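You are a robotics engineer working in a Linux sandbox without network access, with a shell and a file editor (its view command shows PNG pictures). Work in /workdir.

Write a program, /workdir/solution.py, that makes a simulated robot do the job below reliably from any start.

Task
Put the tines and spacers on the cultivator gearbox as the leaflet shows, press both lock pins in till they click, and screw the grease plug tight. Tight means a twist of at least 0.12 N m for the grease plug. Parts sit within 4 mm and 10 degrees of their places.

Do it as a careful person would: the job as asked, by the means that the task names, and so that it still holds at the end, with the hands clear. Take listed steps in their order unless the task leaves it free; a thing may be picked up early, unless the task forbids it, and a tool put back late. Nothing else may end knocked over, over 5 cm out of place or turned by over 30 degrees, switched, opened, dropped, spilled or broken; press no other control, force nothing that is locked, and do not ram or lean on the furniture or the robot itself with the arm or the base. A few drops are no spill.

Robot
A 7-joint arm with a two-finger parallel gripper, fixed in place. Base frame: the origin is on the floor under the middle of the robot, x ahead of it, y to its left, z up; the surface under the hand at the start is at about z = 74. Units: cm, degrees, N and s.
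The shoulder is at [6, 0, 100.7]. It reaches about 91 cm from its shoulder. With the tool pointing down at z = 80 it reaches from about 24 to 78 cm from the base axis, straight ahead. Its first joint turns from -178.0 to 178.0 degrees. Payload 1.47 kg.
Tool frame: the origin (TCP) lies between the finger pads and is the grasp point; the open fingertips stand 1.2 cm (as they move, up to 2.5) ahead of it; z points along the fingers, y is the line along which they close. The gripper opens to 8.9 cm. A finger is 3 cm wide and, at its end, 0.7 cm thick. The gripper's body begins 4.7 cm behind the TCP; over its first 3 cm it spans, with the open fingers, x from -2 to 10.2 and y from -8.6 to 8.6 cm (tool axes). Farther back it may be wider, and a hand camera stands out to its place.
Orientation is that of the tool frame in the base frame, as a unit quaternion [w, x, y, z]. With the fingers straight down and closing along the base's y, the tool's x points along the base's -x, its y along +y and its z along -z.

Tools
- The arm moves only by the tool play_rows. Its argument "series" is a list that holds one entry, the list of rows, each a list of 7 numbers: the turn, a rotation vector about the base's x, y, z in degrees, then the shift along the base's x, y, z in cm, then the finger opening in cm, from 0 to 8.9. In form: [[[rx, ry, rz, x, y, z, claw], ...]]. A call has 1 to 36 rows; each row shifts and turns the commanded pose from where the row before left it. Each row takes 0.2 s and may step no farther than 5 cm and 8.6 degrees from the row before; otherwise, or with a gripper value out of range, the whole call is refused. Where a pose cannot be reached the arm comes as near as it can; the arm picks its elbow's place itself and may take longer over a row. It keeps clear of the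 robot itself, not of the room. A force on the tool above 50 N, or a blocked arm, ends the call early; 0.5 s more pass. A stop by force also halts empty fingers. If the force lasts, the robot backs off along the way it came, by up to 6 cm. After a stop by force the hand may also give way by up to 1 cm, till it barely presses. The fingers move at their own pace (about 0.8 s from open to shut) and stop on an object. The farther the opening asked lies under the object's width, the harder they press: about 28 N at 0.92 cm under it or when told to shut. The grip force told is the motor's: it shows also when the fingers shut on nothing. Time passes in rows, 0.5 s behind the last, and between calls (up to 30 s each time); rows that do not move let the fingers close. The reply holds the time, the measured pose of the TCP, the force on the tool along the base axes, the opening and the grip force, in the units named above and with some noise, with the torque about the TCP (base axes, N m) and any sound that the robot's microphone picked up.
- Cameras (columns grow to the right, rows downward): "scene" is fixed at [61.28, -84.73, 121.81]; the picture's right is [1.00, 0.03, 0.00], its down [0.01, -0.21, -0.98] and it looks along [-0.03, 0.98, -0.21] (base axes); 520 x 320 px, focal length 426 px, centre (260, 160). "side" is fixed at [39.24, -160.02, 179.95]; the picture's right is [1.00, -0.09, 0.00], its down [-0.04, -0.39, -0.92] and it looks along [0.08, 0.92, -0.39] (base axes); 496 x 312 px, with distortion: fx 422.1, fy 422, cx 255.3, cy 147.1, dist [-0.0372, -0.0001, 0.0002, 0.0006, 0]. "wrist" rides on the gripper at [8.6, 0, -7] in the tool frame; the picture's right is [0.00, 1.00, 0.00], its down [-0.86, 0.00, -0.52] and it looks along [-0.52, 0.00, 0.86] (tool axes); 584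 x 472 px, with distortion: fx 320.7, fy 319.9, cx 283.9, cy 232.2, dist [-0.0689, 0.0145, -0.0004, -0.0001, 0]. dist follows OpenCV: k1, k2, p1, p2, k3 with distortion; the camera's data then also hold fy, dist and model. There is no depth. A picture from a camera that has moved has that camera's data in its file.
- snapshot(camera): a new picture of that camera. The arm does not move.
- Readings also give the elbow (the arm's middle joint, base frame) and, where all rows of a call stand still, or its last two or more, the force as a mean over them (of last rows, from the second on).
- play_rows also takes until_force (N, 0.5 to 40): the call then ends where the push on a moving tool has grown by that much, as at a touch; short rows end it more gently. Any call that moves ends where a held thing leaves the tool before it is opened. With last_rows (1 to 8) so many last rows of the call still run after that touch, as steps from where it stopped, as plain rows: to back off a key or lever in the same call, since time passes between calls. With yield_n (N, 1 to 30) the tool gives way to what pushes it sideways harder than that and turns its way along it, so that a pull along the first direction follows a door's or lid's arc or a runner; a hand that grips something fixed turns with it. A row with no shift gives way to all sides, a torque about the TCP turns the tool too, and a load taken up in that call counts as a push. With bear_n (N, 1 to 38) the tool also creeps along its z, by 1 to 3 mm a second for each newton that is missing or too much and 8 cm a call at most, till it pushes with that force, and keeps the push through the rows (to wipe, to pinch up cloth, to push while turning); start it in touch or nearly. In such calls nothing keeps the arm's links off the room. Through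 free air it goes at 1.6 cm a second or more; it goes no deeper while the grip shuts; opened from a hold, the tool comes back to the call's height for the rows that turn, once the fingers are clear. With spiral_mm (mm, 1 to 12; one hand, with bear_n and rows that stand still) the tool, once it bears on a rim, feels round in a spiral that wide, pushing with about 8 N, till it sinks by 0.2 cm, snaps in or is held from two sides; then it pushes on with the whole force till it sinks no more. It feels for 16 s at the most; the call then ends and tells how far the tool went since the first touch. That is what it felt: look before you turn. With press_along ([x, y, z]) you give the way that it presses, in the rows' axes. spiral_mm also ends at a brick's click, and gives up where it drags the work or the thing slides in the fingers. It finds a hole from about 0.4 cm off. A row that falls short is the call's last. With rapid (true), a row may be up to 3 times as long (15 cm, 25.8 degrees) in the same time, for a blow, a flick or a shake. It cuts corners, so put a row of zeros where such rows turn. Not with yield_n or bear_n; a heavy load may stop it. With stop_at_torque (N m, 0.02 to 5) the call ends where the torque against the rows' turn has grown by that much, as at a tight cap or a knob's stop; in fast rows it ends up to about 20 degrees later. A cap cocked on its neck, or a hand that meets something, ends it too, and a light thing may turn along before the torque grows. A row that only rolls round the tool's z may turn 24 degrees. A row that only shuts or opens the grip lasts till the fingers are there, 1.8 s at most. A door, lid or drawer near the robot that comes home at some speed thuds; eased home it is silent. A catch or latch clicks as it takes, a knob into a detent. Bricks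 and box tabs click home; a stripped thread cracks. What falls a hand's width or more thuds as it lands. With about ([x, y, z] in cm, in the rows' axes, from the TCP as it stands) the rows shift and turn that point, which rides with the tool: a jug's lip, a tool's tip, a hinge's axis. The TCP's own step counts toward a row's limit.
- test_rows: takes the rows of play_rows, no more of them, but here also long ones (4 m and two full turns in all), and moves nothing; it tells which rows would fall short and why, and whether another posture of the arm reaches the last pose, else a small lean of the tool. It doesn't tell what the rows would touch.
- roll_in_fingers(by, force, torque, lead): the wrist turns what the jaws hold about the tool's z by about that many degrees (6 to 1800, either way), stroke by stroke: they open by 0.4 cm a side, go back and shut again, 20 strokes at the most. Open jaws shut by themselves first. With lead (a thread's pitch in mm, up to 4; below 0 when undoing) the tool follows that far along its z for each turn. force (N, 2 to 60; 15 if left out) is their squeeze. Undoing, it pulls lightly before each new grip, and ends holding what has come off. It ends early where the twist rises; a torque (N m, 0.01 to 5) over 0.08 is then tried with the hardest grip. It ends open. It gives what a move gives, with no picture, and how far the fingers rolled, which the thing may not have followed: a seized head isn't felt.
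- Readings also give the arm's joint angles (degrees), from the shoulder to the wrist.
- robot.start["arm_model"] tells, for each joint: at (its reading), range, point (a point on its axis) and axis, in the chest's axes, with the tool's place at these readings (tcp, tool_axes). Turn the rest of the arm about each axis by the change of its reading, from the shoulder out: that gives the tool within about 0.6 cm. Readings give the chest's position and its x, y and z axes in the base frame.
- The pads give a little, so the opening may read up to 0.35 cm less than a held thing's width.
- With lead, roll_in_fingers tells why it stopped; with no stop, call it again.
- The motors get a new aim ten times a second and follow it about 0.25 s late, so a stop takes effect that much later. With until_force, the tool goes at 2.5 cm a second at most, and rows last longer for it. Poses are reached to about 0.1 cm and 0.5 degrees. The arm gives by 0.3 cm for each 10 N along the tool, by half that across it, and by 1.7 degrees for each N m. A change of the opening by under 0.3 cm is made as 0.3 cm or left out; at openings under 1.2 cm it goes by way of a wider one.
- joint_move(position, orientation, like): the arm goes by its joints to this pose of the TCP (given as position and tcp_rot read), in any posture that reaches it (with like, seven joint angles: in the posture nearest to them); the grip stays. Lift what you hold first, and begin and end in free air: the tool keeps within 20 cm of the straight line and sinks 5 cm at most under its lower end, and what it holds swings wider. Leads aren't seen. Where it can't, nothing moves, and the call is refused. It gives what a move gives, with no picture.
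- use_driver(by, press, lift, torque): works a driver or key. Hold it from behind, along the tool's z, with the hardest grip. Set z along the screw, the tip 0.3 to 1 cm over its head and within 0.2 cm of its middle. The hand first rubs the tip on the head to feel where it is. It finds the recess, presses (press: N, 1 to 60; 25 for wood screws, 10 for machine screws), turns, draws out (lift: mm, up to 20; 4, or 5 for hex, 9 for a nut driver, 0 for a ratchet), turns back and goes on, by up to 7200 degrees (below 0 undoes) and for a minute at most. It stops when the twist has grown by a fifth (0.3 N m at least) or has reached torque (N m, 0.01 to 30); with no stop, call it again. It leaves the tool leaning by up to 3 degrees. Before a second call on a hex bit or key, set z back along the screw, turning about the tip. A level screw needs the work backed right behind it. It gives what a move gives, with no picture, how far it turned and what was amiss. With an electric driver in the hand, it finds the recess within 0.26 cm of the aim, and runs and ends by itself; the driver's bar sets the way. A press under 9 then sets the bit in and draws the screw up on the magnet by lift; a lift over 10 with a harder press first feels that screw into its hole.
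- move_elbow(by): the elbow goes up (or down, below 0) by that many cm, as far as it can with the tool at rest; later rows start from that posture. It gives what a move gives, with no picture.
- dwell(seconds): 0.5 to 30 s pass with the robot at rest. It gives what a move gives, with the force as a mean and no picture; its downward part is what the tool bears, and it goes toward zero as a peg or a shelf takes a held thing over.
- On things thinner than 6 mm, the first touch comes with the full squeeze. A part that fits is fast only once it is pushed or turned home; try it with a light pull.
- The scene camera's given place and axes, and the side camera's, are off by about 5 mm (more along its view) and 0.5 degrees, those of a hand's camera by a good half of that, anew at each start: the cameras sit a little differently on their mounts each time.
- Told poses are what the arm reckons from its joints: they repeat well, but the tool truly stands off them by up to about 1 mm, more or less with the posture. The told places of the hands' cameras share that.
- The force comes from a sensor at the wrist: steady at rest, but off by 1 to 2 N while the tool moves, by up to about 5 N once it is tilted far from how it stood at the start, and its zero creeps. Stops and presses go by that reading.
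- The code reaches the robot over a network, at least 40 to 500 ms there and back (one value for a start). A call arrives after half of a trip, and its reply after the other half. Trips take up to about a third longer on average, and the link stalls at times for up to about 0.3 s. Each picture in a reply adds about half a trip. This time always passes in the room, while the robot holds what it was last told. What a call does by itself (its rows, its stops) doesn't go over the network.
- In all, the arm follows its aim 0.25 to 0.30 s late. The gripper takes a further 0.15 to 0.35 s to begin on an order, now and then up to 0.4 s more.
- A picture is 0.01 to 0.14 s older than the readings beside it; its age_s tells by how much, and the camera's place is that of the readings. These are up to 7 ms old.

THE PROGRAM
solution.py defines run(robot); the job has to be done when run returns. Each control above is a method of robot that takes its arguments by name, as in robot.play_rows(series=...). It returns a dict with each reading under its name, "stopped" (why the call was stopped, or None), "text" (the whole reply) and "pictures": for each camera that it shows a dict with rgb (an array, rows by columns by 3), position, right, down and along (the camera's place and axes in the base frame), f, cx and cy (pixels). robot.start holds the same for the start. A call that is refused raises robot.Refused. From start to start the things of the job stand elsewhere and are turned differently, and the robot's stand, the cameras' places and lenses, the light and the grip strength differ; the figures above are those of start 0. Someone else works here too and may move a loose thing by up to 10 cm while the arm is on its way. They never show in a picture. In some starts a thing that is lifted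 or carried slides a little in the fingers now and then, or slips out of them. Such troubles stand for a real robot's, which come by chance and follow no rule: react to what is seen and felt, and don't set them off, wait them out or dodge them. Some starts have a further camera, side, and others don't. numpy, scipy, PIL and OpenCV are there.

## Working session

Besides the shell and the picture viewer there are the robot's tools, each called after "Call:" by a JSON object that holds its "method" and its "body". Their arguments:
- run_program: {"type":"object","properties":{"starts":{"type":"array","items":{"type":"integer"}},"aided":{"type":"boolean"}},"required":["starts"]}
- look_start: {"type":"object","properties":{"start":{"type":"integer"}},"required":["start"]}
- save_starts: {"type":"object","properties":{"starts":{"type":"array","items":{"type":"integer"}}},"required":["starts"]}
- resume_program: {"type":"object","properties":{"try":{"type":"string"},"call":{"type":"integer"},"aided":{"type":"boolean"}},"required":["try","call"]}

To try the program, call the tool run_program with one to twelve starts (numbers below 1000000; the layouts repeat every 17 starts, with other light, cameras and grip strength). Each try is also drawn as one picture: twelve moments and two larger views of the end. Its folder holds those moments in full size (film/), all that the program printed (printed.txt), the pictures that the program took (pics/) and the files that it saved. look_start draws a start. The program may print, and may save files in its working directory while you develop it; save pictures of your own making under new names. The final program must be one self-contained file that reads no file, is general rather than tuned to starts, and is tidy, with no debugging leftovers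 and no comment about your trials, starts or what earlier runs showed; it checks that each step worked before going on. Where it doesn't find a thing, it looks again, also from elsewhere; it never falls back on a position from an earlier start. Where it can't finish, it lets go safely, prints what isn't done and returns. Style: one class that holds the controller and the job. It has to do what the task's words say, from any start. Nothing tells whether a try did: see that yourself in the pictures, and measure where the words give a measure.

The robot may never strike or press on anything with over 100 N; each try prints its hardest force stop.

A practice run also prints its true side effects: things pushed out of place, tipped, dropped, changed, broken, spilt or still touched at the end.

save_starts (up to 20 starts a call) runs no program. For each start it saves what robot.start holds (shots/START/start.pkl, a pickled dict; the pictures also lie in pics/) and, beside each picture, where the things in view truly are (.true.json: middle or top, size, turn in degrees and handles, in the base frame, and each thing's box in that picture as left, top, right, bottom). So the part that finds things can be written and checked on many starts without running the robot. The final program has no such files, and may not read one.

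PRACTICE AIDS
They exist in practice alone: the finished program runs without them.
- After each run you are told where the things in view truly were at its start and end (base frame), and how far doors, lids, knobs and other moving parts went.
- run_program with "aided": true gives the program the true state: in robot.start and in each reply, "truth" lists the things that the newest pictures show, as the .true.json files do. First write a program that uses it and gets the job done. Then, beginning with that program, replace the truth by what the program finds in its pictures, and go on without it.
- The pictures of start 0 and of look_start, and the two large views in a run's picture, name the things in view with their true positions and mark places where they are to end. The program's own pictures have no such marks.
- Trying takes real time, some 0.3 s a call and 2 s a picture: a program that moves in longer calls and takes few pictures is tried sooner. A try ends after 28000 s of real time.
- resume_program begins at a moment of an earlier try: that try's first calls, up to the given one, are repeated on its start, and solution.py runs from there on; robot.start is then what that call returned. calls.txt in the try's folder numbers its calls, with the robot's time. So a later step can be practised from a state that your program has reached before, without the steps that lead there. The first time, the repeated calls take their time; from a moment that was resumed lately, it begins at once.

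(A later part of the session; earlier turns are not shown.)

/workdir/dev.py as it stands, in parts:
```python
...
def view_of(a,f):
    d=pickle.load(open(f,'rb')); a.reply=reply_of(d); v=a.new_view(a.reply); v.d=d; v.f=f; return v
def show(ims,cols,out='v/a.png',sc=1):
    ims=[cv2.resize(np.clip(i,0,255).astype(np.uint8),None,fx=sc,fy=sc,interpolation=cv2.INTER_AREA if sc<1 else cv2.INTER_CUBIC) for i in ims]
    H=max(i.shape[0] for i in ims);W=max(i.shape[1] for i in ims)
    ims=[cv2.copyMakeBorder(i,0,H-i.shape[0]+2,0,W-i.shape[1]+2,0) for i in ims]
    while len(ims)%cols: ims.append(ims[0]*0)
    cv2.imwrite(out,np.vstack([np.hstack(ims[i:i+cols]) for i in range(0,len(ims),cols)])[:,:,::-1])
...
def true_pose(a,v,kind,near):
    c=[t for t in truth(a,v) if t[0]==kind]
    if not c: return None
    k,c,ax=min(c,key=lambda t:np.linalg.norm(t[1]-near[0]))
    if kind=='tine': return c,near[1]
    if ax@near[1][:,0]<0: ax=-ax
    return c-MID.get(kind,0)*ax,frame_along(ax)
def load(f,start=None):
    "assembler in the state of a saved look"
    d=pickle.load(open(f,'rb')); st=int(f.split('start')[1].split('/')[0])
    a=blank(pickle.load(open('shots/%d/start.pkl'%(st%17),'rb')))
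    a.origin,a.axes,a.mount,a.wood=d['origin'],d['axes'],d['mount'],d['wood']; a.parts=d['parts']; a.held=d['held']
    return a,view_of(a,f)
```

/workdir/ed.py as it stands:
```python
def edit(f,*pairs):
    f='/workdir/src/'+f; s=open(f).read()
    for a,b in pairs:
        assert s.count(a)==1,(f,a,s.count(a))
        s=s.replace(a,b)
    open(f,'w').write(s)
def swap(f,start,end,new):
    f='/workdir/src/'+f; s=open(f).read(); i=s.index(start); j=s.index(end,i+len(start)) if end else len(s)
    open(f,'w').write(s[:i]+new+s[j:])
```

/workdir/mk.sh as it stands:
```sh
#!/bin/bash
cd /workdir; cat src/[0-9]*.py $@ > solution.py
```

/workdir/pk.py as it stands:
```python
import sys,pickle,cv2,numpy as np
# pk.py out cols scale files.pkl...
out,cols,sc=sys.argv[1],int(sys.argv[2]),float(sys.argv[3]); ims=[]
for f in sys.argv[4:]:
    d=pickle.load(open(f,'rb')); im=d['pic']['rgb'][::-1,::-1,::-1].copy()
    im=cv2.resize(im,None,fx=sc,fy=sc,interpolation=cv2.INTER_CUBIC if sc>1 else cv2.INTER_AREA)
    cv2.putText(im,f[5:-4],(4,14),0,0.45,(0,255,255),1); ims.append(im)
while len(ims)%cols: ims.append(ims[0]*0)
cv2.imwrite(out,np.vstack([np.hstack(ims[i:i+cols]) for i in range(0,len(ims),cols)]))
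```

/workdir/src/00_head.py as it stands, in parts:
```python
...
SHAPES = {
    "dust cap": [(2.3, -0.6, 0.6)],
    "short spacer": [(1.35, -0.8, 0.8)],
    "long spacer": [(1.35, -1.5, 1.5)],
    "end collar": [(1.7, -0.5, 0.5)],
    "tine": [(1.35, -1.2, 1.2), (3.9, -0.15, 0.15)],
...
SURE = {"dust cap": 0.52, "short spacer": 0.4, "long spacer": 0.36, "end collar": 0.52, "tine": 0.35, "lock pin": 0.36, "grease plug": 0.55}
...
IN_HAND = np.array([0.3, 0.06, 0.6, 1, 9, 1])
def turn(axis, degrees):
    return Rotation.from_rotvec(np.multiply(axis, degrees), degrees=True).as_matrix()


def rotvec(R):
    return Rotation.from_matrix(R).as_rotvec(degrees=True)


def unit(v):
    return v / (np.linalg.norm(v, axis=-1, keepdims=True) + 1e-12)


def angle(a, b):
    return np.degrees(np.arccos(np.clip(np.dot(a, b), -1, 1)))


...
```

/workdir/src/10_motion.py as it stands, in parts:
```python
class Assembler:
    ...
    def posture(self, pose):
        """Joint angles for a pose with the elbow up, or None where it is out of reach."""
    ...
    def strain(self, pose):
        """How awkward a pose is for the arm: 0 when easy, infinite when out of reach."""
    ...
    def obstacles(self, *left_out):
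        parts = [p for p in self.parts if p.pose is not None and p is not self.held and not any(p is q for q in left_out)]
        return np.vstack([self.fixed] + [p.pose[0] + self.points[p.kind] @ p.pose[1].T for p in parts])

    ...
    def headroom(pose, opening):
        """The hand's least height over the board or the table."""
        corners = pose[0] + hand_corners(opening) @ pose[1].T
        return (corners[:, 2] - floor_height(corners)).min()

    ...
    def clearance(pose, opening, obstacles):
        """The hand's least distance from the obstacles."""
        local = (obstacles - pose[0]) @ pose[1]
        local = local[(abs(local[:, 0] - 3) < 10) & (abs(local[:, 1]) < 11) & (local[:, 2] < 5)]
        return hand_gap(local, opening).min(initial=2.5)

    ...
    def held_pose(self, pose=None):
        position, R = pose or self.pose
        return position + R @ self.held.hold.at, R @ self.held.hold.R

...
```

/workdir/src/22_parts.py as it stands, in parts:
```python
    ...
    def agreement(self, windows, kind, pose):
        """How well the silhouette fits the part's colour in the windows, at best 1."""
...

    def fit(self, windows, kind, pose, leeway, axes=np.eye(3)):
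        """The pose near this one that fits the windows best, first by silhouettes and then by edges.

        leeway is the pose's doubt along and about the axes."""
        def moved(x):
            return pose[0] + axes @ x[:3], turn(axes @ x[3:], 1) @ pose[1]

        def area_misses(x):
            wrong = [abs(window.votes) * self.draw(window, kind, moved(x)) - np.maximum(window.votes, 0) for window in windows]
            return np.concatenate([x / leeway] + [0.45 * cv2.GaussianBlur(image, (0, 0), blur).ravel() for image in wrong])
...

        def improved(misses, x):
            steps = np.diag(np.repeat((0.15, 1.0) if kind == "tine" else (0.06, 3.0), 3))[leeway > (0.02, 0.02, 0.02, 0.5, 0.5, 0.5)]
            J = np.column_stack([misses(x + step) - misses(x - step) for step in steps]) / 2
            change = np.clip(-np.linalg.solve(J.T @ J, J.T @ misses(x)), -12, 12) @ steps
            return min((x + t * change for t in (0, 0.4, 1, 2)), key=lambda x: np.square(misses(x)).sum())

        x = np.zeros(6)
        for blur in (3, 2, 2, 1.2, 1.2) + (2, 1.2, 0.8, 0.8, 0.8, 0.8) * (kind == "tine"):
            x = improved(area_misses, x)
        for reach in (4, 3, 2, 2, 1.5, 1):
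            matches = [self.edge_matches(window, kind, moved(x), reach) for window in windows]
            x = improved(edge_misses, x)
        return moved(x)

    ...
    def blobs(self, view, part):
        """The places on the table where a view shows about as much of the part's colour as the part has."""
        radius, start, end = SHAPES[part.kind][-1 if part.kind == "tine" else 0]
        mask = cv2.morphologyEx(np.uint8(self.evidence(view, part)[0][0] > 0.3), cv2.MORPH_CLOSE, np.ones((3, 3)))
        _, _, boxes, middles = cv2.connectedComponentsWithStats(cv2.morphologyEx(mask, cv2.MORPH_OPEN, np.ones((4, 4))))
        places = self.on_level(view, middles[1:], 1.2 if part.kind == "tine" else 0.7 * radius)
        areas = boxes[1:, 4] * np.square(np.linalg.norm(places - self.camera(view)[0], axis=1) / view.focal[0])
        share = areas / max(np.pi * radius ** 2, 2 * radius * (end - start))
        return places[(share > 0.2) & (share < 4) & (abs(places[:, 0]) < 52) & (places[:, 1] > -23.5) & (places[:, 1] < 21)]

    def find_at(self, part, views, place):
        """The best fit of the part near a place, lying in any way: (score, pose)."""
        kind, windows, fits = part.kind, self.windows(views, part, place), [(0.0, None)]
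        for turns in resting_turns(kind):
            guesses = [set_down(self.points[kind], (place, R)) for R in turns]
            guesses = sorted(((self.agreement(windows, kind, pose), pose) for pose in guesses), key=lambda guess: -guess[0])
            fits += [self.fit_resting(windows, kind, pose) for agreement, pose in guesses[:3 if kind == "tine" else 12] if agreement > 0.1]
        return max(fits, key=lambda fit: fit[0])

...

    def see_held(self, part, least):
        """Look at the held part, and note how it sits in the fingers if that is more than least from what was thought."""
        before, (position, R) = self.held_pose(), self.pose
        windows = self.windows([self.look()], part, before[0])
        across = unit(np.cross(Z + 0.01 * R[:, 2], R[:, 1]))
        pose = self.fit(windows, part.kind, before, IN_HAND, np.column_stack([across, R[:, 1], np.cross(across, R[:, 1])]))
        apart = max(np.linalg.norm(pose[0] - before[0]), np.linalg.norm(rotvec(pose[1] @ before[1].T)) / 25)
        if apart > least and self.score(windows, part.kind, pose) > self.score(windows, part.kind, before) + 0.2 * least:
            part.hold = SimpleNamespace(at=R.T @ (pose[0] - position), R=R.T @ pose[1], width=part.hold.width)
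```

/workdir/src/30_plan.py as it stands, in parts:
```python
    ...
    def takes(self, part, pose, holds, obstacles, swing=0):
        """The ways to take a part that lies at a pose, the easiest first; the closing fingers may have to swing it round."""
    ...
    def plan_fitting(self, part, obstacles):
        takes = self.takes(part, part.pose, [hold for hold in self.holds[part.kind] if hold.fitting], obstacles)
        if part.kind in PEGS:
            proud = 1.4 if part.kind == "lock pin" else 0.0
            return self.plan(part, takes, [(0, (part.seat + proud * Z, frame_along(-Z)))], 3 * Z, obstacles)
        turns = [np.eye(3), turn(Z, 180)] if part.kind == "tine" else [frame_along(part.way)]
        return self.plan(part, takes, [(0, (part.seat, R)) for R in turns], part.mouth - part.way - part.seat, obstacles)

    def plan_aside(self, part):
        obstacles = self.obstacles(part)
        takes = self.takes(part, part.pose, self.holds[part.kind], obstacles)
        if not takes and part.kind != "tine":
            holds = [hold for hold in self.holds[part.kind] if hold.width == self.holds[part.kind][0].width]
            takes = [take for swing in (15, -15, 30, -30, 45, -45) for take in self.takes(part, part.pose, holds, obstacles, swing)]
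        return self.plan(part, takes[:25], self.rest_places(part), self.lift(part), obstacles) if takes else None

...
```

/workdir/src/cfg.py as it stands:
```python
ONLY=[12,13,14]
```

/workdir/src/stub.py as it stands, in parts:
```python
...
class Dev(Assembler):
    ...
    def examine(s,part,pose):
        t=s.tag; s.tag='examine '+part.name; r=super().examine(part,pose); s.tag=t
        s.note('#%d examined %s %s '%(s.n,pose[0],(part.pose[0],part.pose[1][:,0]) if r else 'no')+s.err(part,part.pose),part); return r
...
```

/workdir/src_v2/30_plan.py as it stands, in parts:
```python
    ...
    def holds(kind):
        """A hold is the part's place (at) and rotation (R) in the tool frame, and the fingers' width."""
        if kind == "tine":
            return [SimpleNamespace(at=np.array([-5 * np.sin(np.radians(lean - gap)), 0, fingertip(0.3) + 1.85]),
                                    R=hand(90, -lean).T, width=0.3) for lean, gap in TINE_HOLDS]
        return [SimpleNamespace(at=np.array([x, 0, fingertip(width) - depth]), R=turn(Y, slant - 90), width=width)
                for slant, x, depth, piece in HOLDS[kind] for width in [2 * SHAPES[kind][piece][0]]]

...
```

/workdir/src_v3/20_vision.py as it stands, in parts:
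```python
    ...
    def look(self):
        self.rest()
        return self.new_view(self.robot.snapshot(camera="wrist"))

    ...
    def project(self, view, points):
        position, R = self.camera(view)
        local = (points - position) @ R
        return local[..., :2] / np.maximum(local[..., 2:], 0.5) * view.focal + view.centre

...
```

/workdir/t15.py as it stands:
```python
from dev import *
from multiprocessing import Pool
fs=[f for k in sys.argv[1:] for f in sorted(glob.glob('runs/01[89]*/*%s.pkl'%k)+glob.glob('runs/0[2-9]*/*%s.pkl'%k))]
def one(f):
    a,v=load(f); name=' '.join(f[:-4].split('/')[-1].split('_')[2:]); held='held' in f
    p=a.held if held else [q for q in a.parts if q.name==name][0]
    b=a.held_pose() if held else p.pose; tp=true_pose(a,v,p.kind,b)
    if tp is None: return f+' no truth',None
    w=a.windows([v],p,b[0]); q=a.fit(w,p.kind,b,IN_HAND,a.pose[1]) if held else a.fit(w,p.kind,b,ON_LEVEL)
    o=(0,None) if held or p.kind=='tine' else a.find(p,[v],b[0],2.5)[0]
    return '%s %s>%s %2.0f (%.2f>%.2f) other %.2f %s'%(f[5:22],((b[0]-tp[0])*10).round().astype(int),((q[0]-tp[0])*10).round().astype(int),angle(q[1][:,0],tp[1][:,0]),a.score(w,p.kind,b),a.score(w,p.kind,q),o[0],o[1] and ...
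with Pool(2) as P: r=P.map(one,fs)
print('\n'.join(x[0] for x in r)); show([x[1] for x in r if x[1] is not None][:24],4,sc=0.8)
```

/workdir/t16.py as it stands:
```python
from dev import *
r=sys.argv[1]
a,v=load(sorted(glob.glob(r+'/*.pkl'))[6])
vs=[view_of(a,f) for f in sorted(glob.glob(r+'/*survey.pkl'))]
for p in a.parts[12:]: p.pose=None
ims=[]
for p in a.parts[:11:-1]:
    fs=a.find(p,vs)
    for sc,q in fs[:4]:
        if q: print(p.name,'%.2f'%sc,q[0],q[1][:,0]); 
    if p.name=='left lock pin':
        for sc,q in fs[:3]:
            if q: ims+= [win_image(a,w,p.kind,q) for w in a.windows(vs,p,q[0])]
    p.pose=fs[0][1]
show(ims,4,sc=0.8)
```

```bash
cd /workdir && python - <<'E'
from ed import *
edit('22_parts.py',('''            guesses = sorted(((self.agreement(windows, kind, pose), pose) for pose in guesses), key=lambda guess: -guess[0])
''','''            guesses.sort(key=lambda pose: -self.agreement(windows, kind, pose))
'''),('''for agreement, pose in guesses[:3 if kind == "tine" else 12] if agreement > 0.1]''','''for pose in guesses[:3 if kind == "tine" else 12] if windows]'''),
('''1.2 if part.kind == "tine" else 0.7 * radius''','min(radius, 1.2)'))
edit('../t15.py',("    o=(0,None)","    if not w: return f+' NO WINDOW',None\n    o=(0,None)"))
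E
export OMP_NUM_THREADS=1; time python t16.py runs/020_start12; python t15.py locate_grease_plug held_grease_plug 'locate*dust_cap' 'held*dust_cap' 'locate*tine'
```

```text
grease plug 0.74 [  3.95 -11.33   1.23] [-0.95 -0.31  0.  ]
grease plug 0.29 [-37.58 -12.98   1.34] [-0.41  0.61 -0.68]
left lock pin 0.49 [-6.01 -8.53  0.63] [-0.62 -0.78  0.  ]
left lock pin 0.47 [ 13.03 -11.     0.63] [-0.76  0.65  0.  ]
right lock pin 0.47 [ 13.03 -11.     0.63] [-0.76  0.65  0.  ]
018_start0/041_lo [ 1 -1  0]>[ 0 -1  0]  0 (0.54>0.72) other 0.73 0
019_start1/041_lo [0 0 0]>[-1 -1  0]  0 (0.51>0.65) other 0.56 0
019_start12/043_l [5 2 1]>[5 2 1] 78 (0.42>0.43) other 0.66 178
019_start4/041_lo [1 0 0]>[1 0 0]  0 (0.45>0.44) other 0.44 0
019_start6/058_lo [0 1 0]>[1 2 0]  0 (0.45>0.63) other 0.62 0
020_start4/017_lo [1 0 0]>[1 0 0]  0 (0.45>0.45) other 0.45 0
018_start0/042_he [-1  0  0]>[1 0 1]  1 (0.20>0.43) other 0.00 None
019_start1/042_he [-1  0  0]>[ 2  0 -9]  2 (0.21>0.14) other 0.00 None
019_start12/044_h [-5  3  4]>[-3  2  4] 83 (0.15>0.40) other 0.00 None
019_start4/042_he [ 1  0 -1]>[  4   1 -10]  1 (0.13>0.17) other 0.00 None
019_start6/059_he [1 0 1]>[0 0 2]  1 (0.31>0.38) other 0.00 None
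020_start4/018_he [1 1 0]>[2 1 1]  4 (0.35>0.46) other 0.00 None
018_start0/013_lo [ 1 -2  0]>[ 1 -1  0]  0 (0.51>0.70) other 0.71 180
018_start0/015_lo [ 1 -1  0]>[ 0 -1  0]  1 (0.52>0.69) other 0.70 1
019_start1/013_lo [0 0 0]>[0 1 0]  0 (0.57>0.72) other 0.73 179
019_start1/015_lo [0 0 0]>[-1  0  0]  0 (0.56>0.65) other 0.66 179
019_start12/015_l [-2  0  0]>[-1  1  0]  1 (0.58>0.71) other 0.72 1
019_start12/017_l [-2 -1  0]>[-2  0  0]  0 (0.52>0.71) other 0.72 179
019_start4/013_lo [ 1 -2  0]>[ 2 -1  0]  0 (0.54>0.79) other 0.81 0
019_start4/015_lo [ 1 -1  0]>[ 0 -1  0]  0 (0.57>0.81) other 0.81 0
019_start6/014_lo [1 1 0]>[2 1 0]  0 (0.54>0.74) other 0.74 1
019_start6/016_lo [2 1 0]>[1 1 0]  1 (0.51>0.71) other 0.72 0
019_start6/020_lo [1 1 0]>[0 1 0]  0 (0.60>0.73) other 0.74 0
018_start0/014_he [0 0 1]>[2 0 0]  2 (0.35>0.53) other 0.00 None
018_start0/016_he [0 0 1]>[-1 -1  0]  2 (0.33>0.47) other 0.00 None
019_start1/014_he [0 0 0]>[ 1  1 -1] 23 (0.34>0.51) other 0.00 None
019_start1/016_he [0 0 0]>[-2  0  0]  2 (0.23>0.51) other 0.00 None
019_start12/016_h [-2  0  0]>[0 0 0]  1 (0.28>0.53) other 0.00 None
019_start12/018_h [-2  1  0]>[-3  0  0]  1 (0.44>0.54) other 0.00 None
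019_start4/014_he [2 0 0]>[1 0 0]  2 (0.52>0.62) other 0.00 None
019_start4/016_he [ 2 -1 -1]>[ 0 -1  0]  1 (0.24>0.57) other 0.00 None
019_start6/015_he [1 0 1]>[3 1 0]  8 (0.34>0.52) other 0.00 None
019_start6/021_he [1 0 1]>[0 0 1] 10 (0.36>0.53) other 0.00 None
018_start0/021_lo [ 1 -1  0]>[ 2 -4  0]  0 (0.41>0.48) other 0.00 None
018_start0/023_lo [ 1 -1  0]>[1 3 0]  0 (0.35>0.47) other 0.00 None
runs/018_start0/029_locate_right_tine.pkl NO WINDOW
runs/018_start0/031_locate_left_tine.pkl NO WINDOW
019_start1/021_lo [-1  0  0]>[-1 -2  0]  0 (0.52>0.55) other 0.00 None
019_start1/023_lo [-1  0  0]>[0 0 0]  0 (0.50>0.59) other 0.00 None
runs/019_start1/029_locate_right_tine.pkl NO WINDOW
runs/019_start1/031_locate_left_tine.pkl NO WINDOW
019_start12/023_l [-2  0  0]>[-2  1  0]  1 (0.48>0.53) other 0.00 None
019_start12/025_l [-2 -1  0]>[-1 -2  0]  1 (0.52>0.58) other 0.00 None
runs/019_start12/031_locate_right_tine.pkl NO WINDOW
runs/019_start12/033_locate_left_tine.pkl NO WINDOW
019_start4/021_lo [ 2 -2 -1]>[ 2 -4 -1]  0 (0.52>0.54) other 0.00 None
019_start4/023_lo [ 1  0 -1]>[ 1 -3 -1]  0 (0.52>0.56) other 0.00 None
runs/019_start4/029_locate_right_tine.pkl NO WINDOW
runs/019_start4/031_locate_left_tine.pkl NO WINDOW
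019_start6/031_lo [1 1 0]>[ 2 -1  0]  0 (0.49>0.54) other 0.00 None
019_start6/033_lo [1 1 0]>[ 1 -1  0]  0 (0.46>0.51) other 0.00 None
runs/019_start6/039_locate_right_tine.pkl NO WINDOW
runs/019_start6/041_locate_left_tine.pkl NO WINDOW
real	0m9.797s
user	0m9.516s
sys	0m0.283s
```

```bash
cd /workdir && python - <<'E'
from ed import *
edit('22_parts.py',('def fit(self, windows, kind, pose, leeway, axes=np.eye(3)):','def fit(self, windows, kind, pose, leeway, axes=np.eye(3), rough=True):'),
('first by silhouettes and then by edges.','first by silhouettes, if it is rough, and then by edges.'),
('''for blur in (3, 2, 2, 1.2, 1.2) + (2, 1.2, 0.8, 0.8, 0.8, 0.8) * (kind == "tine"):''','''for blur in (3, 2, 2, 1.2, 1.2) * rough * (2 if kind == "tine" else 1):'''))
swap('22_parts.py','    def see_held',None,'''    def see_held(self, part, least):
        """Look at the held part, and note how it sits in the fingers if that is more than least from what was thought."""
        before, (position, R), kind = self.held_pose(), self.pose, part.kind
        windows = self.windows([self.look()], part, before[0])
        across = unit(np.cross(Z + 0.01 * R[:, 2], R[:, 1]))
        axes = np.column_stack([across, R[:, 1], np.cross(across, R[:, 1])])
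        fits = [(self.score(windows, kind, pose) - 0.06 * rough, pose)
                for rough in (False, True) for pose in [self.fit(windows, kind, before, IN_HAND, axes, rough)]]
        score, pose = max(fits, key=lambda fit: fit[0])
        apart = max(np.linalg.norm(pose[0] - before[0]), np.linalg.norm(rotvec(pose[1] @ before[1].T)) / 25)
        if apart > least and score > 0.6 * SURE[kind]:
            part.hold = SimpleNamespace(at=R.T @ (pose[0] - position), R=R.T @ pose[1], width=part.hold.width)

''')
E
cat > t18.py <<'E'
from dev import *
from multiprocessing import Pool
fs=sorted(glob.glob('runs/01[89]*/*held*.pkl')+glob.glob('runs/02[0]*/*held*.pkl'))
def one(f):
    a,v=load(f); p=a.held; a.look=lambda:v; h0=p.hold; b=a.held_pose(); tp=true_pose(a,v,p.kind,b); R=a.pose[1]; out=[]
    if tp is None or angle(b[1][:,0],tp[1][:,0])>40: return None
    dn=R.T@unit(-Z+R[:,1]*R[2,1])
    for d,r,least in ((0,0,.4),(0,0,.1),(.6,0,.4),(1.0,0,.4),(0,18,.4)):
        p.hold=SimpleNamespace(at=h0.at-d*dn,R=turn(Y,r)@h0.R,width=h0.width); a.see_held(p,least); q=a.held_pose()
        e=q[0]-tp[0]; ax=tp[1][:,0]; e-=ax*(e@ax); out.append((np.linalg.norm(e)*10,angle(q[1][:,0],ax)))
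    return p.kind,np.array(out),f
with Pool(2) as P: r=[x for x in P.map(one,fs) if x]
for k in SHAPES:
    A=np.array([x[1] for x in r if x[0]==k]); print(k,len(A))
    for n,l in enumerate(('none .4','none .1','6mm','10mm','18deg')): print('   %8s'%l,'mm',np.sort(A[:,n,0]).round().astype(int)[[len(A)//2,-3,-2,-1]],'deg',np.sort(A[:,n,1]).round().astype(int)[[len(A)//2,-3,-2,-1]])
E
export OMP_NUM_THREADS=1; time python t18.py
```

```text
dust cap 10
    none .4 mm [1 1 1 1] deg [ 2  8 10 23]
    none .1 mm [1 1 1 1] deg [ 2  8 10 23]
        6mm mm [1 1 1 1] deg [ 2  8 10 23]
       10mm mm [1 1 1 1] deg [ 2  8 10 23]
      18deg mm [1 1 1 1] deg [ 2 10 18 23]
short spacer 9
    none .4 mm [1 1 1 2] deg [3 7 7 8]
    none .1 mm [1 1 1 2] deg [3 7 7 8]
        6mm mm [1 5 5 7] deg [6 8 8 8]
       10mm mm [ 1  3  9 11] deg [ 7  8  8 10]
      18deg mm [1 1 1 4] deg [ 7 18 20 41]
long spacer 10
    none .4 mm [1 1 1 1] deg [3 3 5 5]
    none .1 mm [1 1 1 2] deg [3 3 5 5]
        6mm mm [6 6 6 6] deg [3 3 5 5]
       10mm mm [ 5  5  5 10] deg [5 5 6 6]
      18deg mm [1 1 1 2] deg [18 18 18 19]
end collar 10
    none .4 mm [1 1 1 1] deg [3 6 7 9]
    none .1 mm [1 1 2 2] deg [4 7 9 9]
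        6mm mm [1 5 5 6] deg [ 3  7  8 10]
       10mm mm [ 1  2  2 10] deg [ 3  6  8 10]
      18deg mm [1 1 1 1] deg [18 19 19 20]
tine 20
    none .4 mm [2 2 3 5] deg [0 0 1 1]
    none .1 mm [2 3 5 5] deg [1 1 1 1]
        6mm mm [3 6 6 7] deg [0 1 1 1]
       10mm mm [ 4  8  9 11] deg [1 1 1 1]
      18deg mm [2 3 3 3] deg [1 1 1 1]
lock pin 23
    none .4 mm [0 1 2 3] deg [ 1  2  4 12]
    none .1 mm [1 2 2 2] deg [ 2  5  8 13]
        6mm mm [1 6 6 7] deg [ 1  4  9 13]
       10mm mm [ 2  6  8 10] deg [ 2  6  6 16]
      18deg mm [1 1 2 3] deg [18 18 18 23]
grease plug 5
    none .4 mm [1 1 1 1] deg [0 0 0 1]
    none .1 mm [1 1 1 2] deg [1 1 1 1]
        6mm mm [1 1 1 1] deg [0 0 0 1]
       10mm mm [1 1 1 3] deg [0 0 1 5]
      18deg mm [1 1 1 3] deg [18 18 18 19]
real	0m27.021s
user	0m45.891s
sys	0m2.568s
```

```bash
cd /workdir && sed -i 's/angle(q\[1\]\[:,0\],ax)/angle(q[1][:,0],b[1][:,0])/' t18.py; echo 'ONLY=[4,5,8,9]; DROPS={4:1,5:1,8:1,9:1}' > src/cfg.py; ./mk.sh src/stub.py src/cfg.py; export OMP_NUM_THREADS=1; python t18.py | grep -E "^[a-z]|none"
```

```text
dust cap 10
    none .4 mm [1 1 1 1] deg [0 0 0 0]
    none .1 mm [1 1 1 1] deg [1 1 1 1]
short spacer 9
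    none .4 mm [1 1 1 2] deg [0 0 0 1]
    none .1 mm [1 1 1 2] deg [0 1 1 1]
long spacer 10
    none .4 mm [1 1 1 1] deg [0 0 0 0]
    none .1 mm [1 1 1 2] deg [1 1 1 1]
end collar 10
    none .4 mm [1 1 1 1] deg [0 0 0 0]
    none .1 mm [1 1 2 2] deg [3 4 4 5]
tine 20
    none .4 mm [2 2 3 5] deg [0 0 1 1]
    none .1 mm [2 3 5 5] deg [1 1 1 1]
lock pin 23
    none .4 mm [0 1 2 3] deg [0 0 0 0]
    none .1 mm [1 2 2 2] deg [1 3 5 8]
grease plug 5
    none .4 mm [1 1 1 1] deg [0 0 0 0]
    none .1 mm [1 1 1 2] deg [0 0 0 1]
```

Call:
{"method": "run_program", "body": {"starts": [0,2,5], "aided": true}}

```text
start 0: the program ran to its end; ended at 191 s after 76 calls; force stops 0; side effects: none; picture: runs/021_start0/film.png
truly, at the start (base frame, cm): dust cap middle [18.4, 58.7, 77.3], turned -135.0 degrees; short spacer middle [14.2, 63.0, 76.3], turned -135.0 degrees; star tine middle [22.9, 76.0, 82.7], turned 45.0 degrees; long spacer middle [9.4, 67.7, 76.3], turned -135.0 degrees; star tine middle [16.5, 82.3, 82.7], turned 45.0 degrees; end collar middle [4.8, 72.4, 76.7], turned -135.0 degrees; dust cap middle [44.6, 32.6, 77.3], turned -135.0 degrees; short spacer middle [48.8, 28.3, 76.3], turned -135.0 degrees; star tine middle [61.8, 37.1, 82.7], turned 45.0 degrees; long spacer middle [53.6, 23.6, 76.3], turned -135.0 degrees; star tine middle [68.2, 30.7, 82.7], turned 45.0 degrees; end collar middle [58.2, 18.9, 76.7], turned -135.0 degrees; lock pin middle [23.1, 46.9, 75.6], turned 3.0 degrees; lock pin middle [36.0, 42.8, 75.6], turned 105.0 degrees; grease plug middle [26.9, 43.6, 76.1], turned -127.0 degrees; cultivator gearbox middle [41.7, 55.9, 83.6], turned -45.0 degrees
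truly, at the end (base frame, cm): dust cap middle [19.9, 55.4, 75.6], turned 124.0 degrees; short spacer middle [14.2, 63.0, 76.3], turned -135.0 degrees; star tine middle [23.7, 65.1, 76.2], turned -167.0 degrees; long spacer middle [9.4, 67.7, 76.3], turned -135.0 degrees; star tine middle [16.5, 82.3, 82.7], turned 45.0 degrees; end collar middle [4.8, 72.4, 76.7], turned -135.0 degrees; dust cap middle [44.6, 32.6, 77.3], turned -135.0 degrees; short spacer middle [48.8, 28.3, 76.3], turned -135.0 degrees; star tine middle [45.4, 49.9, 85.9], turned -142.0 degrees; long spacer middle [53.6, 23.6, 76.3], turned -135.0 degrees; star tine middle [68.2, 30.7, 82.7], turned 45.0 degrees; end collar middle [58.2, 18.9, 76.7], turned -135.0 degrees; lock pin middle [23.1, 46.9, 75.7], turned 3.0 degrees; lock pin middle [36.0, 42.8, 75.7], turned 105.0 degrees; grease plug middle [26.9, 43.6, 76.1], turned -127.0 degrees; cultivator gearbox middle [41.7, 55.9, 83.6], turned -45.0 degrees
right tine: INJECTED drop at [27.5   2.36 14.93]
left tine: INJECTED drop at [-18.7    0.    12.91]
left tine: the fingers cannot get at it where it lies
left tine: the fingers cannot get at it where it lies
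left tine: the fingers cannot get at it where it lies
left tine: the fingers cannot get at it where it lies
Stopped: no success with the left tine
Not done: left tine, right long spacer, left long spacer, right tine, left tine, right end collar, left end collar, right lock pin, left lock pin, grease plug

start 2: the program ran to its end; ended at 263 s after 106 calls; force stops 0; side effects: none; picture: runs/021_start2/film.png
truly, at the start (base frame, cm): dust cap middle [18.4, 51.7, 77.3], turned -135.0 degrees; short spacer middle [14.2, 55.9, 76.3], turned -135.0 degrees; star tine middle [22.9, 68.9, 82.7], turned 45.0 degrees; long spacer middle [9.4, 60.6, 76.3], turned -135.0 degrees; star tine middle [16.5, 75.3, 82.7], turned 45.0 degrees; end collar middle [4.8, 65.3, 76.7], turned -135.0 degrees; dust cap middle [44.6, 25.5, 77.3], turned -135.0 degrees; short spacer middle [48.8, 21.3, 76.3], turned -135.0 degrees; star tine middle [61.8, 30.0, 82.7], turned 45.0 degrees; long spacer middle [53.6, 16.5, 76.3], turned -135.0 degrees; star tine middle [68.2, 23.7, 82.7], turned 45.0 degrees; end collar middle [58.2, 11.9, 76.7], turned -135.0 degrees; lock pin middle [26.8, 40.8, 75.6], turned 99.0 degrees; lock pin middle [35.7, 29.1, 75.6], turned 123.0 degrees; grease plug middle [31.3, 32.8, 76.1], turned 103.0 degrees
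truly, at the end (base frame, cm): dust cap middle [18.4, 51.7, 77.3], turned -135.0 degrees; short spacer middle [14.2, 55.9, 76.3], turned -135.0 degrees; star tine middle [29.6, 60.0, 76.7], turned 112.0 degrees; long spacer middle [9.4, 60.6, 76.3], turned -135.0 degrees; star tine middle [16.5, 75.3, 82.7], turned 45.0 degrees; end collar middle [4.8, 65.3, 76.7], turned -135.0 degrees; dust cap middle [44.6, 25.5, 77.3], turned -135.0 degrees; short spacer middle [48.8, 21.3, 76.3], turned -135.0 degrees; star tine middle [45.2, 43.2, 85.9], turned -135.0 degrees; long spacer middle [53.6, 16.5, 76.3], turned -135.0 degrees; star tine middle [68.2, 23.7, 82.7], turned 45.0 degrees; end collar middle [58.2, 11.9, 76.7], turned -135.0 degrees; lock pin middle [26.8, 40.8, 75.6], turned 99.0 degrees; lock pin middle [35.7, 29.1, 75.6], turned 123.0 degrees; grease plug middle [31.3, 32.8, 76.1], turned 103.0 degrees; cultivator gearbox middle [41.7, 48.8, 83.6], turned -45.0 degrees
right tine: INJECTED drop at [27.44  2.39 14.89]
left tine: INJECTED drop at [-27.47   2.37  14.88]
left tine: it slipped out of the fingers
left tine: the fingers cannot get at it where it lies
left tine: the fingers cannot get at it where it lies
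left tine: the fingers cannot get at it where it lies
Stopped: no success with the left tine
Not done: left tine, right long spacer, left long spacer, right tine, left tine, right end collar, left end collar, right lock pin, left lock pin, grease plug

start 5: the program ran to its end; ended at 112 s after 37 calls; force stops 0; side effects: none; picture: runs/021_start5/film.png
truly, at the start (base frame, cm): dust cap middle [32.6, 44.6, 77.3], turned -135.0 degrees; short spacer middle [28.3, 48.8, 76.3], turned -135.0 degrees; star tine middle [37.1, 61.8, 82.7], turned 45.0 degrees; long spacer middle [23.6, 53.6, 76.3], turned -135.0 degrees; star tine middle [30.7, 68.2, 82.7], turned 45.0 degrees; end collar middle [18.9, 58.2, 76.7], turned -135.0 degrees; dust cap middle [58.7, 18.5, 77.3], turned -135.0 degrees; short spacer middle [63.0, 14.2, 76.3], turned -135.0 degrees; star tine middle [76.0, 23.0, 82.7], turned 45.0 degrees; long spacer middle [67.7, 9.5, 76.3], turned -135.0 degrees; star tine middle [82.3, 16.6, 82.7], turned 45.0 degrees; end collar middle [72.4, 4.8, 76.7], turned -135.0 degrees; lock pin middle [38.2, 26.6, 74.7], turned 28.0 degrees; lock pin middle [49.4, 31.9, 75.6], turned 11.0 degrees; grease plug middle [48.3, 26.8, 76.1], turned 40.0 degrees
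truly, at the end (base frame, cm): dust cap middle [32.6, 44.6, 77.3], turned -135.0 degrees; star tine middle [37.1, 61.8, 82.7], turned 45.0 degrees; star tine middle [30.7, 68.2, 82.7], turned 45.0 degrees; dust cap middle [58.7, 18.5, 77.3], turned -135.0 degrees; short spacer middle [63.0, 14.2, 76.3], turned -135.0 degrees; star tine middle [73.0, 30.5, 76.7], turned -60.0 degrees; long spacer middle [67.7, 9.5, 76.3], turned -135.0 degrees; star tine middle [82.3, 16.6, 82.7], turned 45.0 degrees; end collar middle [72.4, 4.8, 76.7], turned -135.0 degrees; grease plug middle [48.3, 26.8, 76.1], turned 40.0 degrees; cultivator gearbox middle [55.8, 41.7, 83.6], turned -45.0 degrees; tine kit board middle [53.4, 39.3, 78.3], turned -45.0 degrees; tine leaflet middle [81.5, 60.7, 87.3], turned -26.0 degrees
right tine: INJECTED drop at [23.11  1.15 16.4 ]
right tine: the fingers cannot get at it where it lies
right tine: the fingers cannot get at it where it lies
right tine: the fingers cannot get at it where it lies
right tine: the fingers cannot get at it where it lies
Stopped: no success with the right tine
Not done: right tine, left tine, right long spacer, left long spacer, right tine, left tine, right end collar, left end collar, right lock pin, left lock pin, grease plug
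```

```bash
cd /workdir; for s in 0 2 5; do echo == $s; grep -v "lock pin\|grease" runs/021_start$s/log.txt | sed 's/ c \[.*//' | cut -c1-220 | uniq -f2| head -32; done; python pk.py v/a.png 3 0.75 $(ls runs/021_start0/*examine* | tail -4) $(ls runs/021_start2/*examine* | tail -2) $(ls runs/021_start5/*examine* | tail -2) $(ls runs/021_start5/*search* | tail -1)
```

```text
== 0
  25  mount [-0.05 -0.19  0.47 -0.2  -0.1   0.12]
  47 right tine #7 located [0. 0. 0.] err mm[ 1 -1  0] tilt 90/90
  55 right tine TROUBLE INJECTED drop at [27.5   2.36 14.93]
  55 right tine search
  65  joint_move
  79 right tine #10 examined [27.57  2.31  7.61] (array([27.61,  2.39,  7.96]), array([-1.  ,  0.01,  0.01])) err mm[ 1 -1  3] tilt 90/90
  94 right tine #11 located [-0.   0.2  0. ] err mm[1 0 3] tilt 90/90
 102 right tine #12 held err mm[1 1 2] tilt 90/90
 112 right tine let go
    plan left tine True 1.3/3.2 w0.3 o1.9 sl90 sw0 [-7.  0. 11.]
 125 left tine #13 located [0. 0. 0.] err mm[ 1 -1  0] tilt 90/90
 135 left tine TROUBLE INJECTED drop at [-18.7    0.    12.91]
 135 left tine search
 160 left tine #16 examined [-19.14  -4.57   1.84] (array([-19.25,  -4.73,   1.27]), array([ 0.01, -0.  , -1.  ])) err mm[ 1 -1  1] tilt 180/180
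    plan left tine True None None
 160 left tine TROUBLE the fingers cannot get at it where it lies
    plan left tine True None None
 160 left tine TROUBLE the fingers cannot get at it where it lies
    plan left tine True None None
 160 left tine TROUBLE the fingers cannot get at it where it lies
    plan left tine True None None
 160 left tine TROUBLE the fingers cannot get at it where it lies
== 2
  25  mount [ 0.17 -0.36 -0.05 -0.11  0.23 -0.29]
  56 right tine #7 located [0. 0. 0.] err mm[1 1 0] tilt 90/90
  66 right tine TROUBLE INJECTED drop at [27.44  2.39 14.89]
  66 right tine search
 101 right tine #11 examined [27.25  3.28  8.46] (array([27.52,  2.48,  7.88]), array([ 1.  , -0.  , -0.01])) err mm[1 1 2] tilt 90/90
 115 right tine #12 located [0. 0. 0.] err mm[1 1 2] tilt 90/90
 126 right tine #13 held err mm[-1 -4 17] tilt 90/90 CHANGED [0.68 0.11 1.41] [1. 4. 1.] err mm[2 2 4] tilt 90/90
 140  STOP stopped in row 30: it sank and bears again, or is held from two sides; the commanded pose is now the measured one F[ 0.2 -0.2 -2.9]
 147 right tine let go
 158 left tine #14 located [0. 0. 0.] err mm[1 1 0] tilt 90/90
 169 left tine TROUBLE INJECTED drop at [-27.47   2.37  14.88]
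 169 left tine search
 188 left tine #17 examined [-27.41   2.64   7.61] (array([-27.44,   2.42,   7.9 ]), array([ 1.  ,  0.  , -0.01])) err mm[2 0 2] tilt 90/90
 206 left tine #18 located [0.  0.2 0. ] err mm[2 2 2] tilt 90/90
 217  joint_move
 222 left tine #19 held err mm[  3 -15  26] tilt 90/93
 229  STOP stopped in row 5: the held thing left the tool; the commanded pose is now the measured one F[0.7 0.4 0.5]
 229 left tine TROUBLE it slipped out of the fingers
 229 left tine search
 244 left tine #21 examined [-14.14   0.05  11.08] (array([-16.37,   0.76,   1.96]), array([ 0.07, -0.  , -1.  ])) err mm[2 0 3] tilt 176/175
    plan left tine True None None
 244 left tine TROUBLE the fingers cannot get at it where it lies
    plan left tine True None None
 244 left tine TROUBLE the fingers cannot get at it where it lies
    plan left tine True None None
 244 left tine TROUBLE the fingers cannot get at it where it lies
== 5
  21  mount [-0.36 -0.09  0.25 -0.2   0.05 -0.03]
  49 right tine #7 located [0. 0. 0.] err mm[ 0 -1  0] tilt 90/90
  58 right tine TROUBLE INJECTED drop at [23.11  1.15 16.4 ]
  58 right tine search
  80 right tine #10 examined [20.12  5.64  1.81] (array([20.05,  5.72,  1.81]), array([-0.06,  0.  , -1.  ])) err mm[0 0 1] tilt 177/5
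    plan right tine True None None
  80 right tine TROUBLE the fingers cannot get at it where it lies
    plan right tine True None None
  80 right tine TROUBLE the fingers cannot get at it where it lies
    plan right tine True None None
  80 right tine TROUBLE the fingers cannot get at it where it lies
    plan right tine True None None
  80 right tine TROUBLE the fingers cannot get at it where it lies
```

View /workdir/v/a.png

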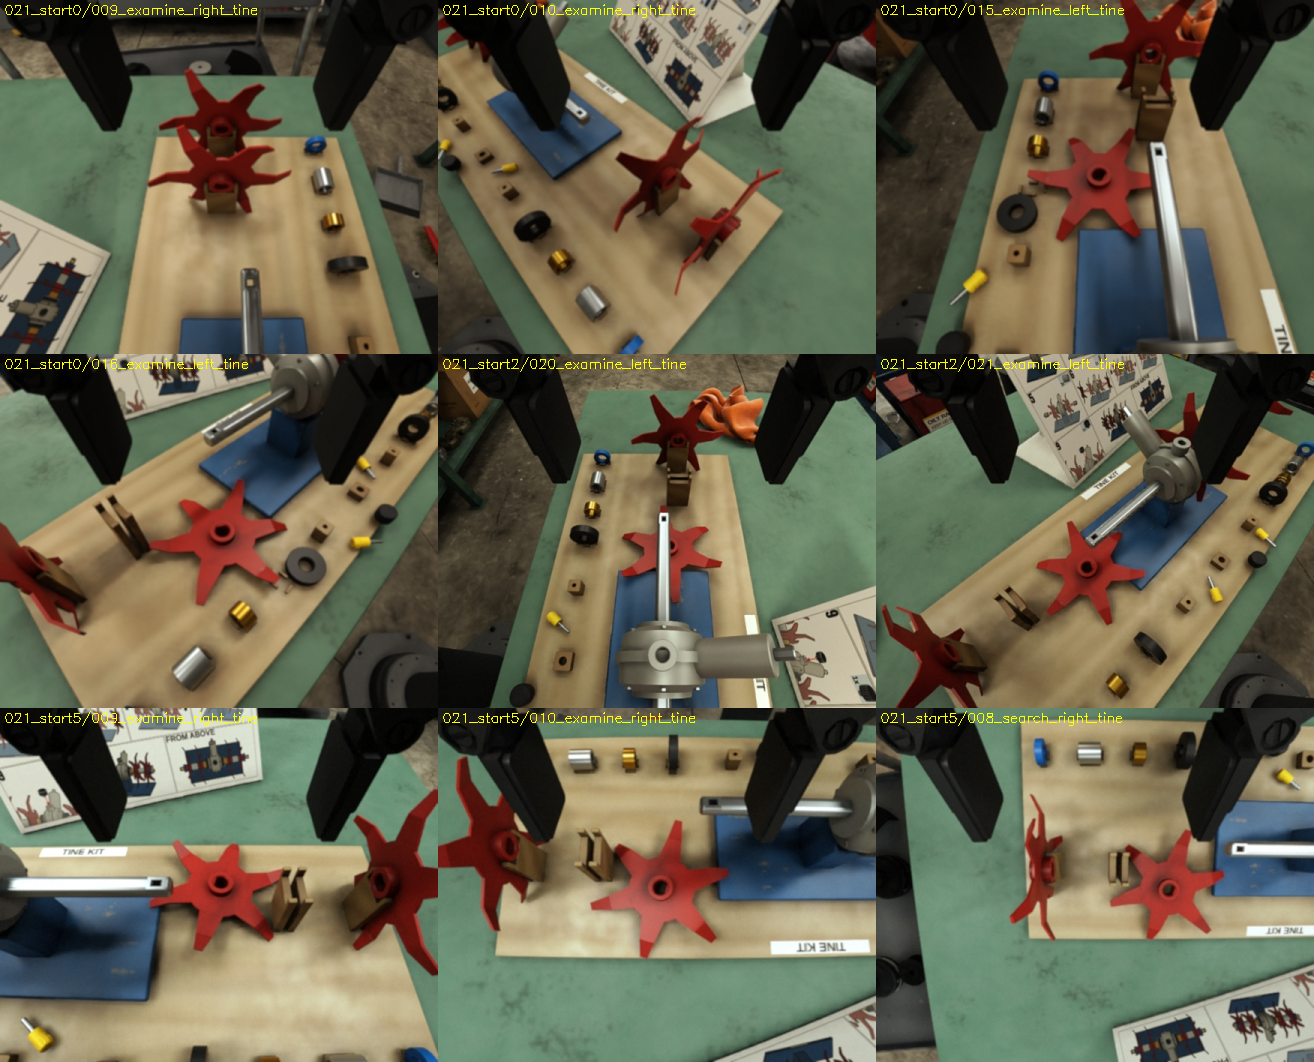

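```bash
cd /workdir && grep -A8 "#12 located\|#18 located" runs/021_start2/log.txt | cut -c1-210 | grep -E "located|held"; cat > t19.py <<'E'
from dev import *
ims=[]
for f in ['0/009','0/015','0/016','2/020','2/021','5/009','5/010','2/010']:
    f=glob.glob('runs/021_start'+f+'*.pkl')[0]; a,v=load(f)
    p=[q for q in a.parts if q.name==' '.join(f[:-4].split('_')[-2:])][0]
    tp=true_pose(a,v,'tine',p.pose); px=a.project(v,tp[0]); sc=5
    im=cv2.warpAffine(v.rgb,np.column_stack([np.eye(2)*sc,160-px*sc]),(320,320),flags=cv2.INTER_CUBIC); ims.append(im[::-1,::-1]*1.5)
for f in ['2/012','2/013','2/018','2/019']:
    f=glob.glob('runs/021_start'+f+'*.pkl')[0]; a,v=load(f); ims.append(cv2.resize(v.rgb,(320,260))[::-1,::-1])
show(ims,4)
E
python t19.py
```

```text
 115 right tine #12 located [0. 0. 0.] err mm[1 1 2] tilt 90/90 c [27.69  1.9  20.13] l3 h90 w 1.87 j [ 35  77 -19  71  -7]
 126 right tine #13 held err mm[-1 -4 17] tilt 90/90 CHANGED [0.68 0.11 1.41] [1. 4. 1.] err mm[2 2 4] tilt 90/90 c [18.89  0.65  9.51] l0 h90 w 0.29 j [ 34  92 -19  63   3]
 140  STOP stopped in row 30: it sank and bears again, or is held from two sides; the commanded pose is now the measured one F[ 0.2 -0.2 -2.9] c [17.28  0.14 11.45] l4 h90 w 0.29 j [ 34  87 -20  71   5]
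 158 left tine #14 located [0. 0. 0.] err mm[1 1 0] tilt 90/90 c [-27.41   1.1   20.05] l10 h90 w 1.87 j [ 33  60 -30  72  45]
 206 left tine #18 located [0.  0.2 0. ] err mm[2 2 2] tilt 90/90 c [-27.35   0.5   20.14] l13 h90 w 1.87 j [ 36  68 -34  67  48]
 222 left tine #19 held err mm[  3 -15  26] tilt 90/93 c [-18.71   0.02  10.98] l10 h90 w 0.29 j [ 1 88 -6 52 31]
 229  STOP stopped in row 5: the held thing left the tool; the commanded pose is now the measured one F[0.7 0.4 0.5] c [-14.13   0.13  15.48] l10 h90 w 0.0 j [ 1 94 -6 50 26]
```

View /workdir/v/a.png

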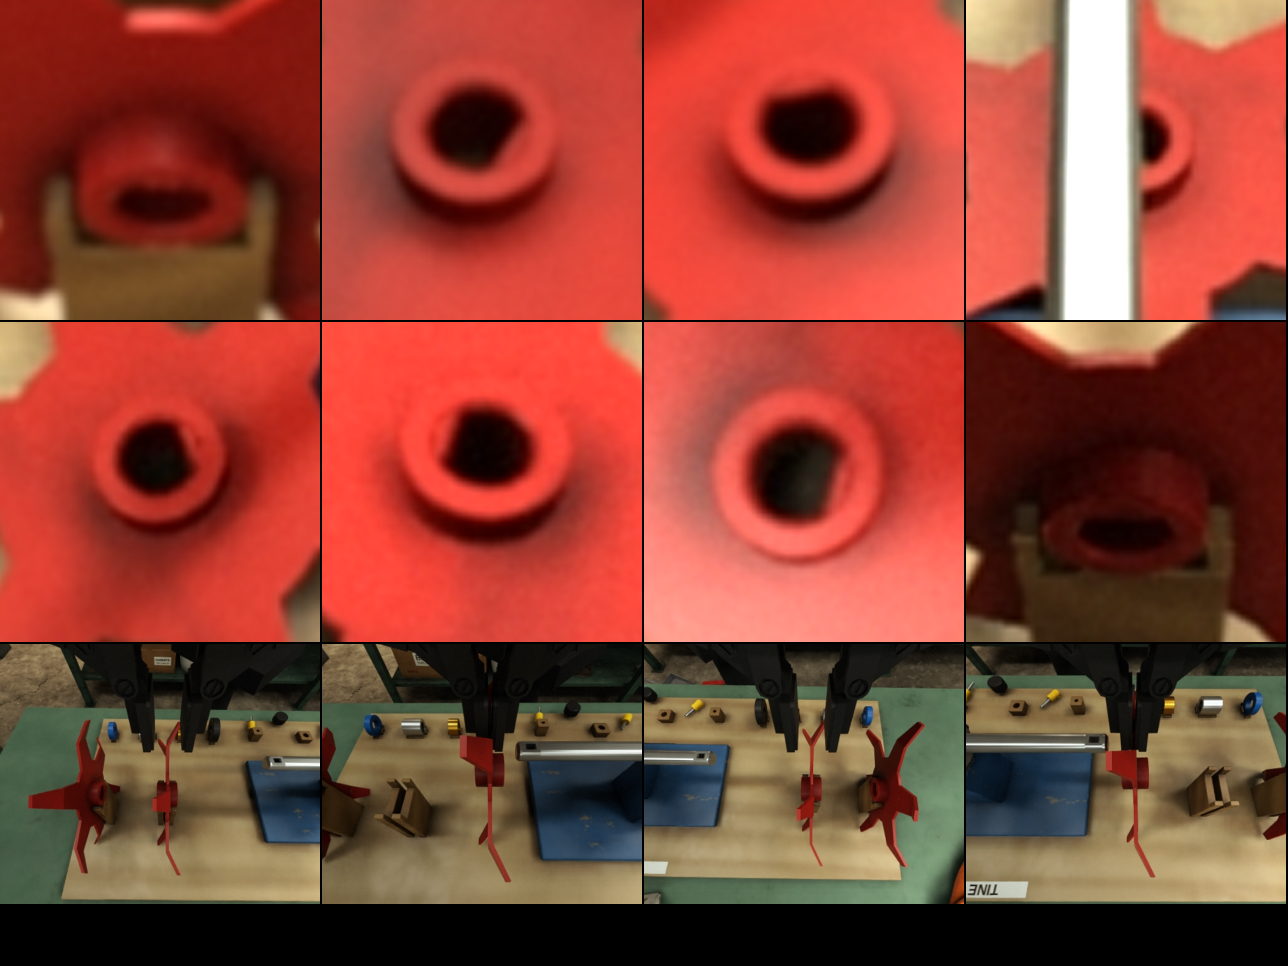

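```bash
cd /workdir && cat > t20.py <<'E'
from dev import *
def d(a,p):
    R=p[1]; return 'up%s cam%s'%(-R[:,2].round(1),R[:,0].round(1))+str(a.posture(p).round().astype(int)[[3,5,6]])
for f in ['0/016','2/021','5/010']:
    f=glob.glob('runs/021_start'+f+'*.pkl')[0]; a,v=load(f); v0=view_of(a,sorted(glob.glob(f.rsplit('/',1)[0]+'/*.pkl'))[-2])
    p=[q for q in a.parts if q.name==' '.join(f[:-4].split('_')[-2:])][0]
    for q in a.parts: q.way=getattr(q,'way',None)
    a.close_views=lambda *x:[v0,v]; t=time.time(); a.examine(p,p.pose); print(f,p.pose[0],'%.0fs'%(time.time()-t))
    R0=p.pose[1]
    for spin in (0,120,240):
        p.pose=(p.pose[0],R0@turn(X,spin)); t=time.time()
        ob=a.obstacles(p); tk=a.takes(p,p.pose,a.holds['tine'],ob); pl=a.plan_fitting(p,ob); asd=a.plan_aside(p)
        print(' key',p.pose[1][:,2],len(tk),'fit',pl and ('%.1f'%pl.cost,d(a,pl.take.pick),d(a,pl.put)),'aside',asd and '%.1f'%asd.cost,'%.0fs'%(time.time()-t))
    if not tk:
        n=0
        for h in a.holds['tine'][60:]:
            R=p.pose[1]@h.R.T; pose=(p.pose[0]-R@h.at,R)
            if angle(-R[:,2],Z)<66 and n<12: n+=1; print('   ',-R[:,2],a.headroom(pose,3.3).round(2),a.clearance(pose,3.3,ob).round(2),a.strain(pose))
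E
export OMP_NUM_THREADS=1; python t20.py
```

```text
runs/021_start0/016_examine_left_tine.pkl [-19.25  -4.73   1.27] 21s
 key [ 0.47 -0.88  0.  ] 24 fit None aside None 3s
 key [-1.    0.03 -0.01] 24 fit None aside None 3s
 key [0.53 0.85 0.  ] 24 fit None aside None 3s
runs/021_start2/021_examine_left_tine.pkl [-16.37   0.76   1.96] 14s
 key [ 0.92 -0.39  0.06] 0 fit None aside None 2s
 key [-0.8  -0.6  -0.06] 0 fit None aside None 2s
 key [-0.12  0.99 -0.01] 0 fit None aside None 2s
    [ 0.04 -0.7   0.71] 1.59 -1.62 2.3391018900141645
    [ 0.04 -0.7   0.71] 2.07 0.45 2.338433263168672
    [ 0.27 -0.63  0.73] 1.9 -0.75 3.7021799729247276
    [ 0.27 -0.63  0.73] 2.09 -0.75 2.650739232925442
    [ 0.47 -0.48  0.74] 1.62 -1.97 2.147778586838986
    [ 0.47 -0.48  0.74] 2.12 -1.97 2.147958456756379
    [ 0.6  -0.28  0.75] 1.68 -3.24 0.6349191721587457
    [ 0.6  -0.28  0.75] 2.17 -3.24 0.6352269676133899
    [ 0.66 -0.04  0.75] 1.62 -3.3 0.0
    [ 0.66 -0.04  0.75] 2.23 -3.3 0.0
    [0.63 0.21 0.75] 1.68 -2.76 0.0
    [0.63 0.21 0.75] 2.19 -2.76 0.0
runs/021_start5/010_examine_right_tine.pkl [20.05  5.72  1.81] 20s
 key [ 0.26 -0.97 -0.02] 0 fit None aside None 5s
 key [-0.96  0.26  0.06] 0 fit None aside None 5s
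 key [ 0.71  0.71 -0.04] 0 fit None aside None 5s
    [-0.46 -0.5   0.74] 1.34 -3.81 1.5371167681698423
    [-0.46 -0.5   0.74] 1.98 -3.81 1.538027656050357
    [-0.26 -0.64  0.72] 1.19 -3.6 3.1487814379642938
    [-0.26 -0.64  0.72] 1.95 -3.6 2.0994768043426726
    [-0.02 -0.7   0.71] 1.41 -1.9 1.8156139527264592
    [-0.02 -0.7   0.71] 1.94 -1.9 1.8157070267674762
    [ 0.23 -0.68  0.69] 1.17 -0.82 0.6371026652922639
    [ 0.23 -0.68  0.69] 1.94 -0.82 0.6367931682837144
    [ 0.45 -0.58  0.68] 0.97 -1.35 0.0
    [ 0.45 -0.58  0.68] 1.96 -0.89 0.0
    [ 0.62 -0.41  0.67] 0.86 -2.26 inf
    [ 0.62 -0.41  0.67] 2.0 -1.6 inf
```

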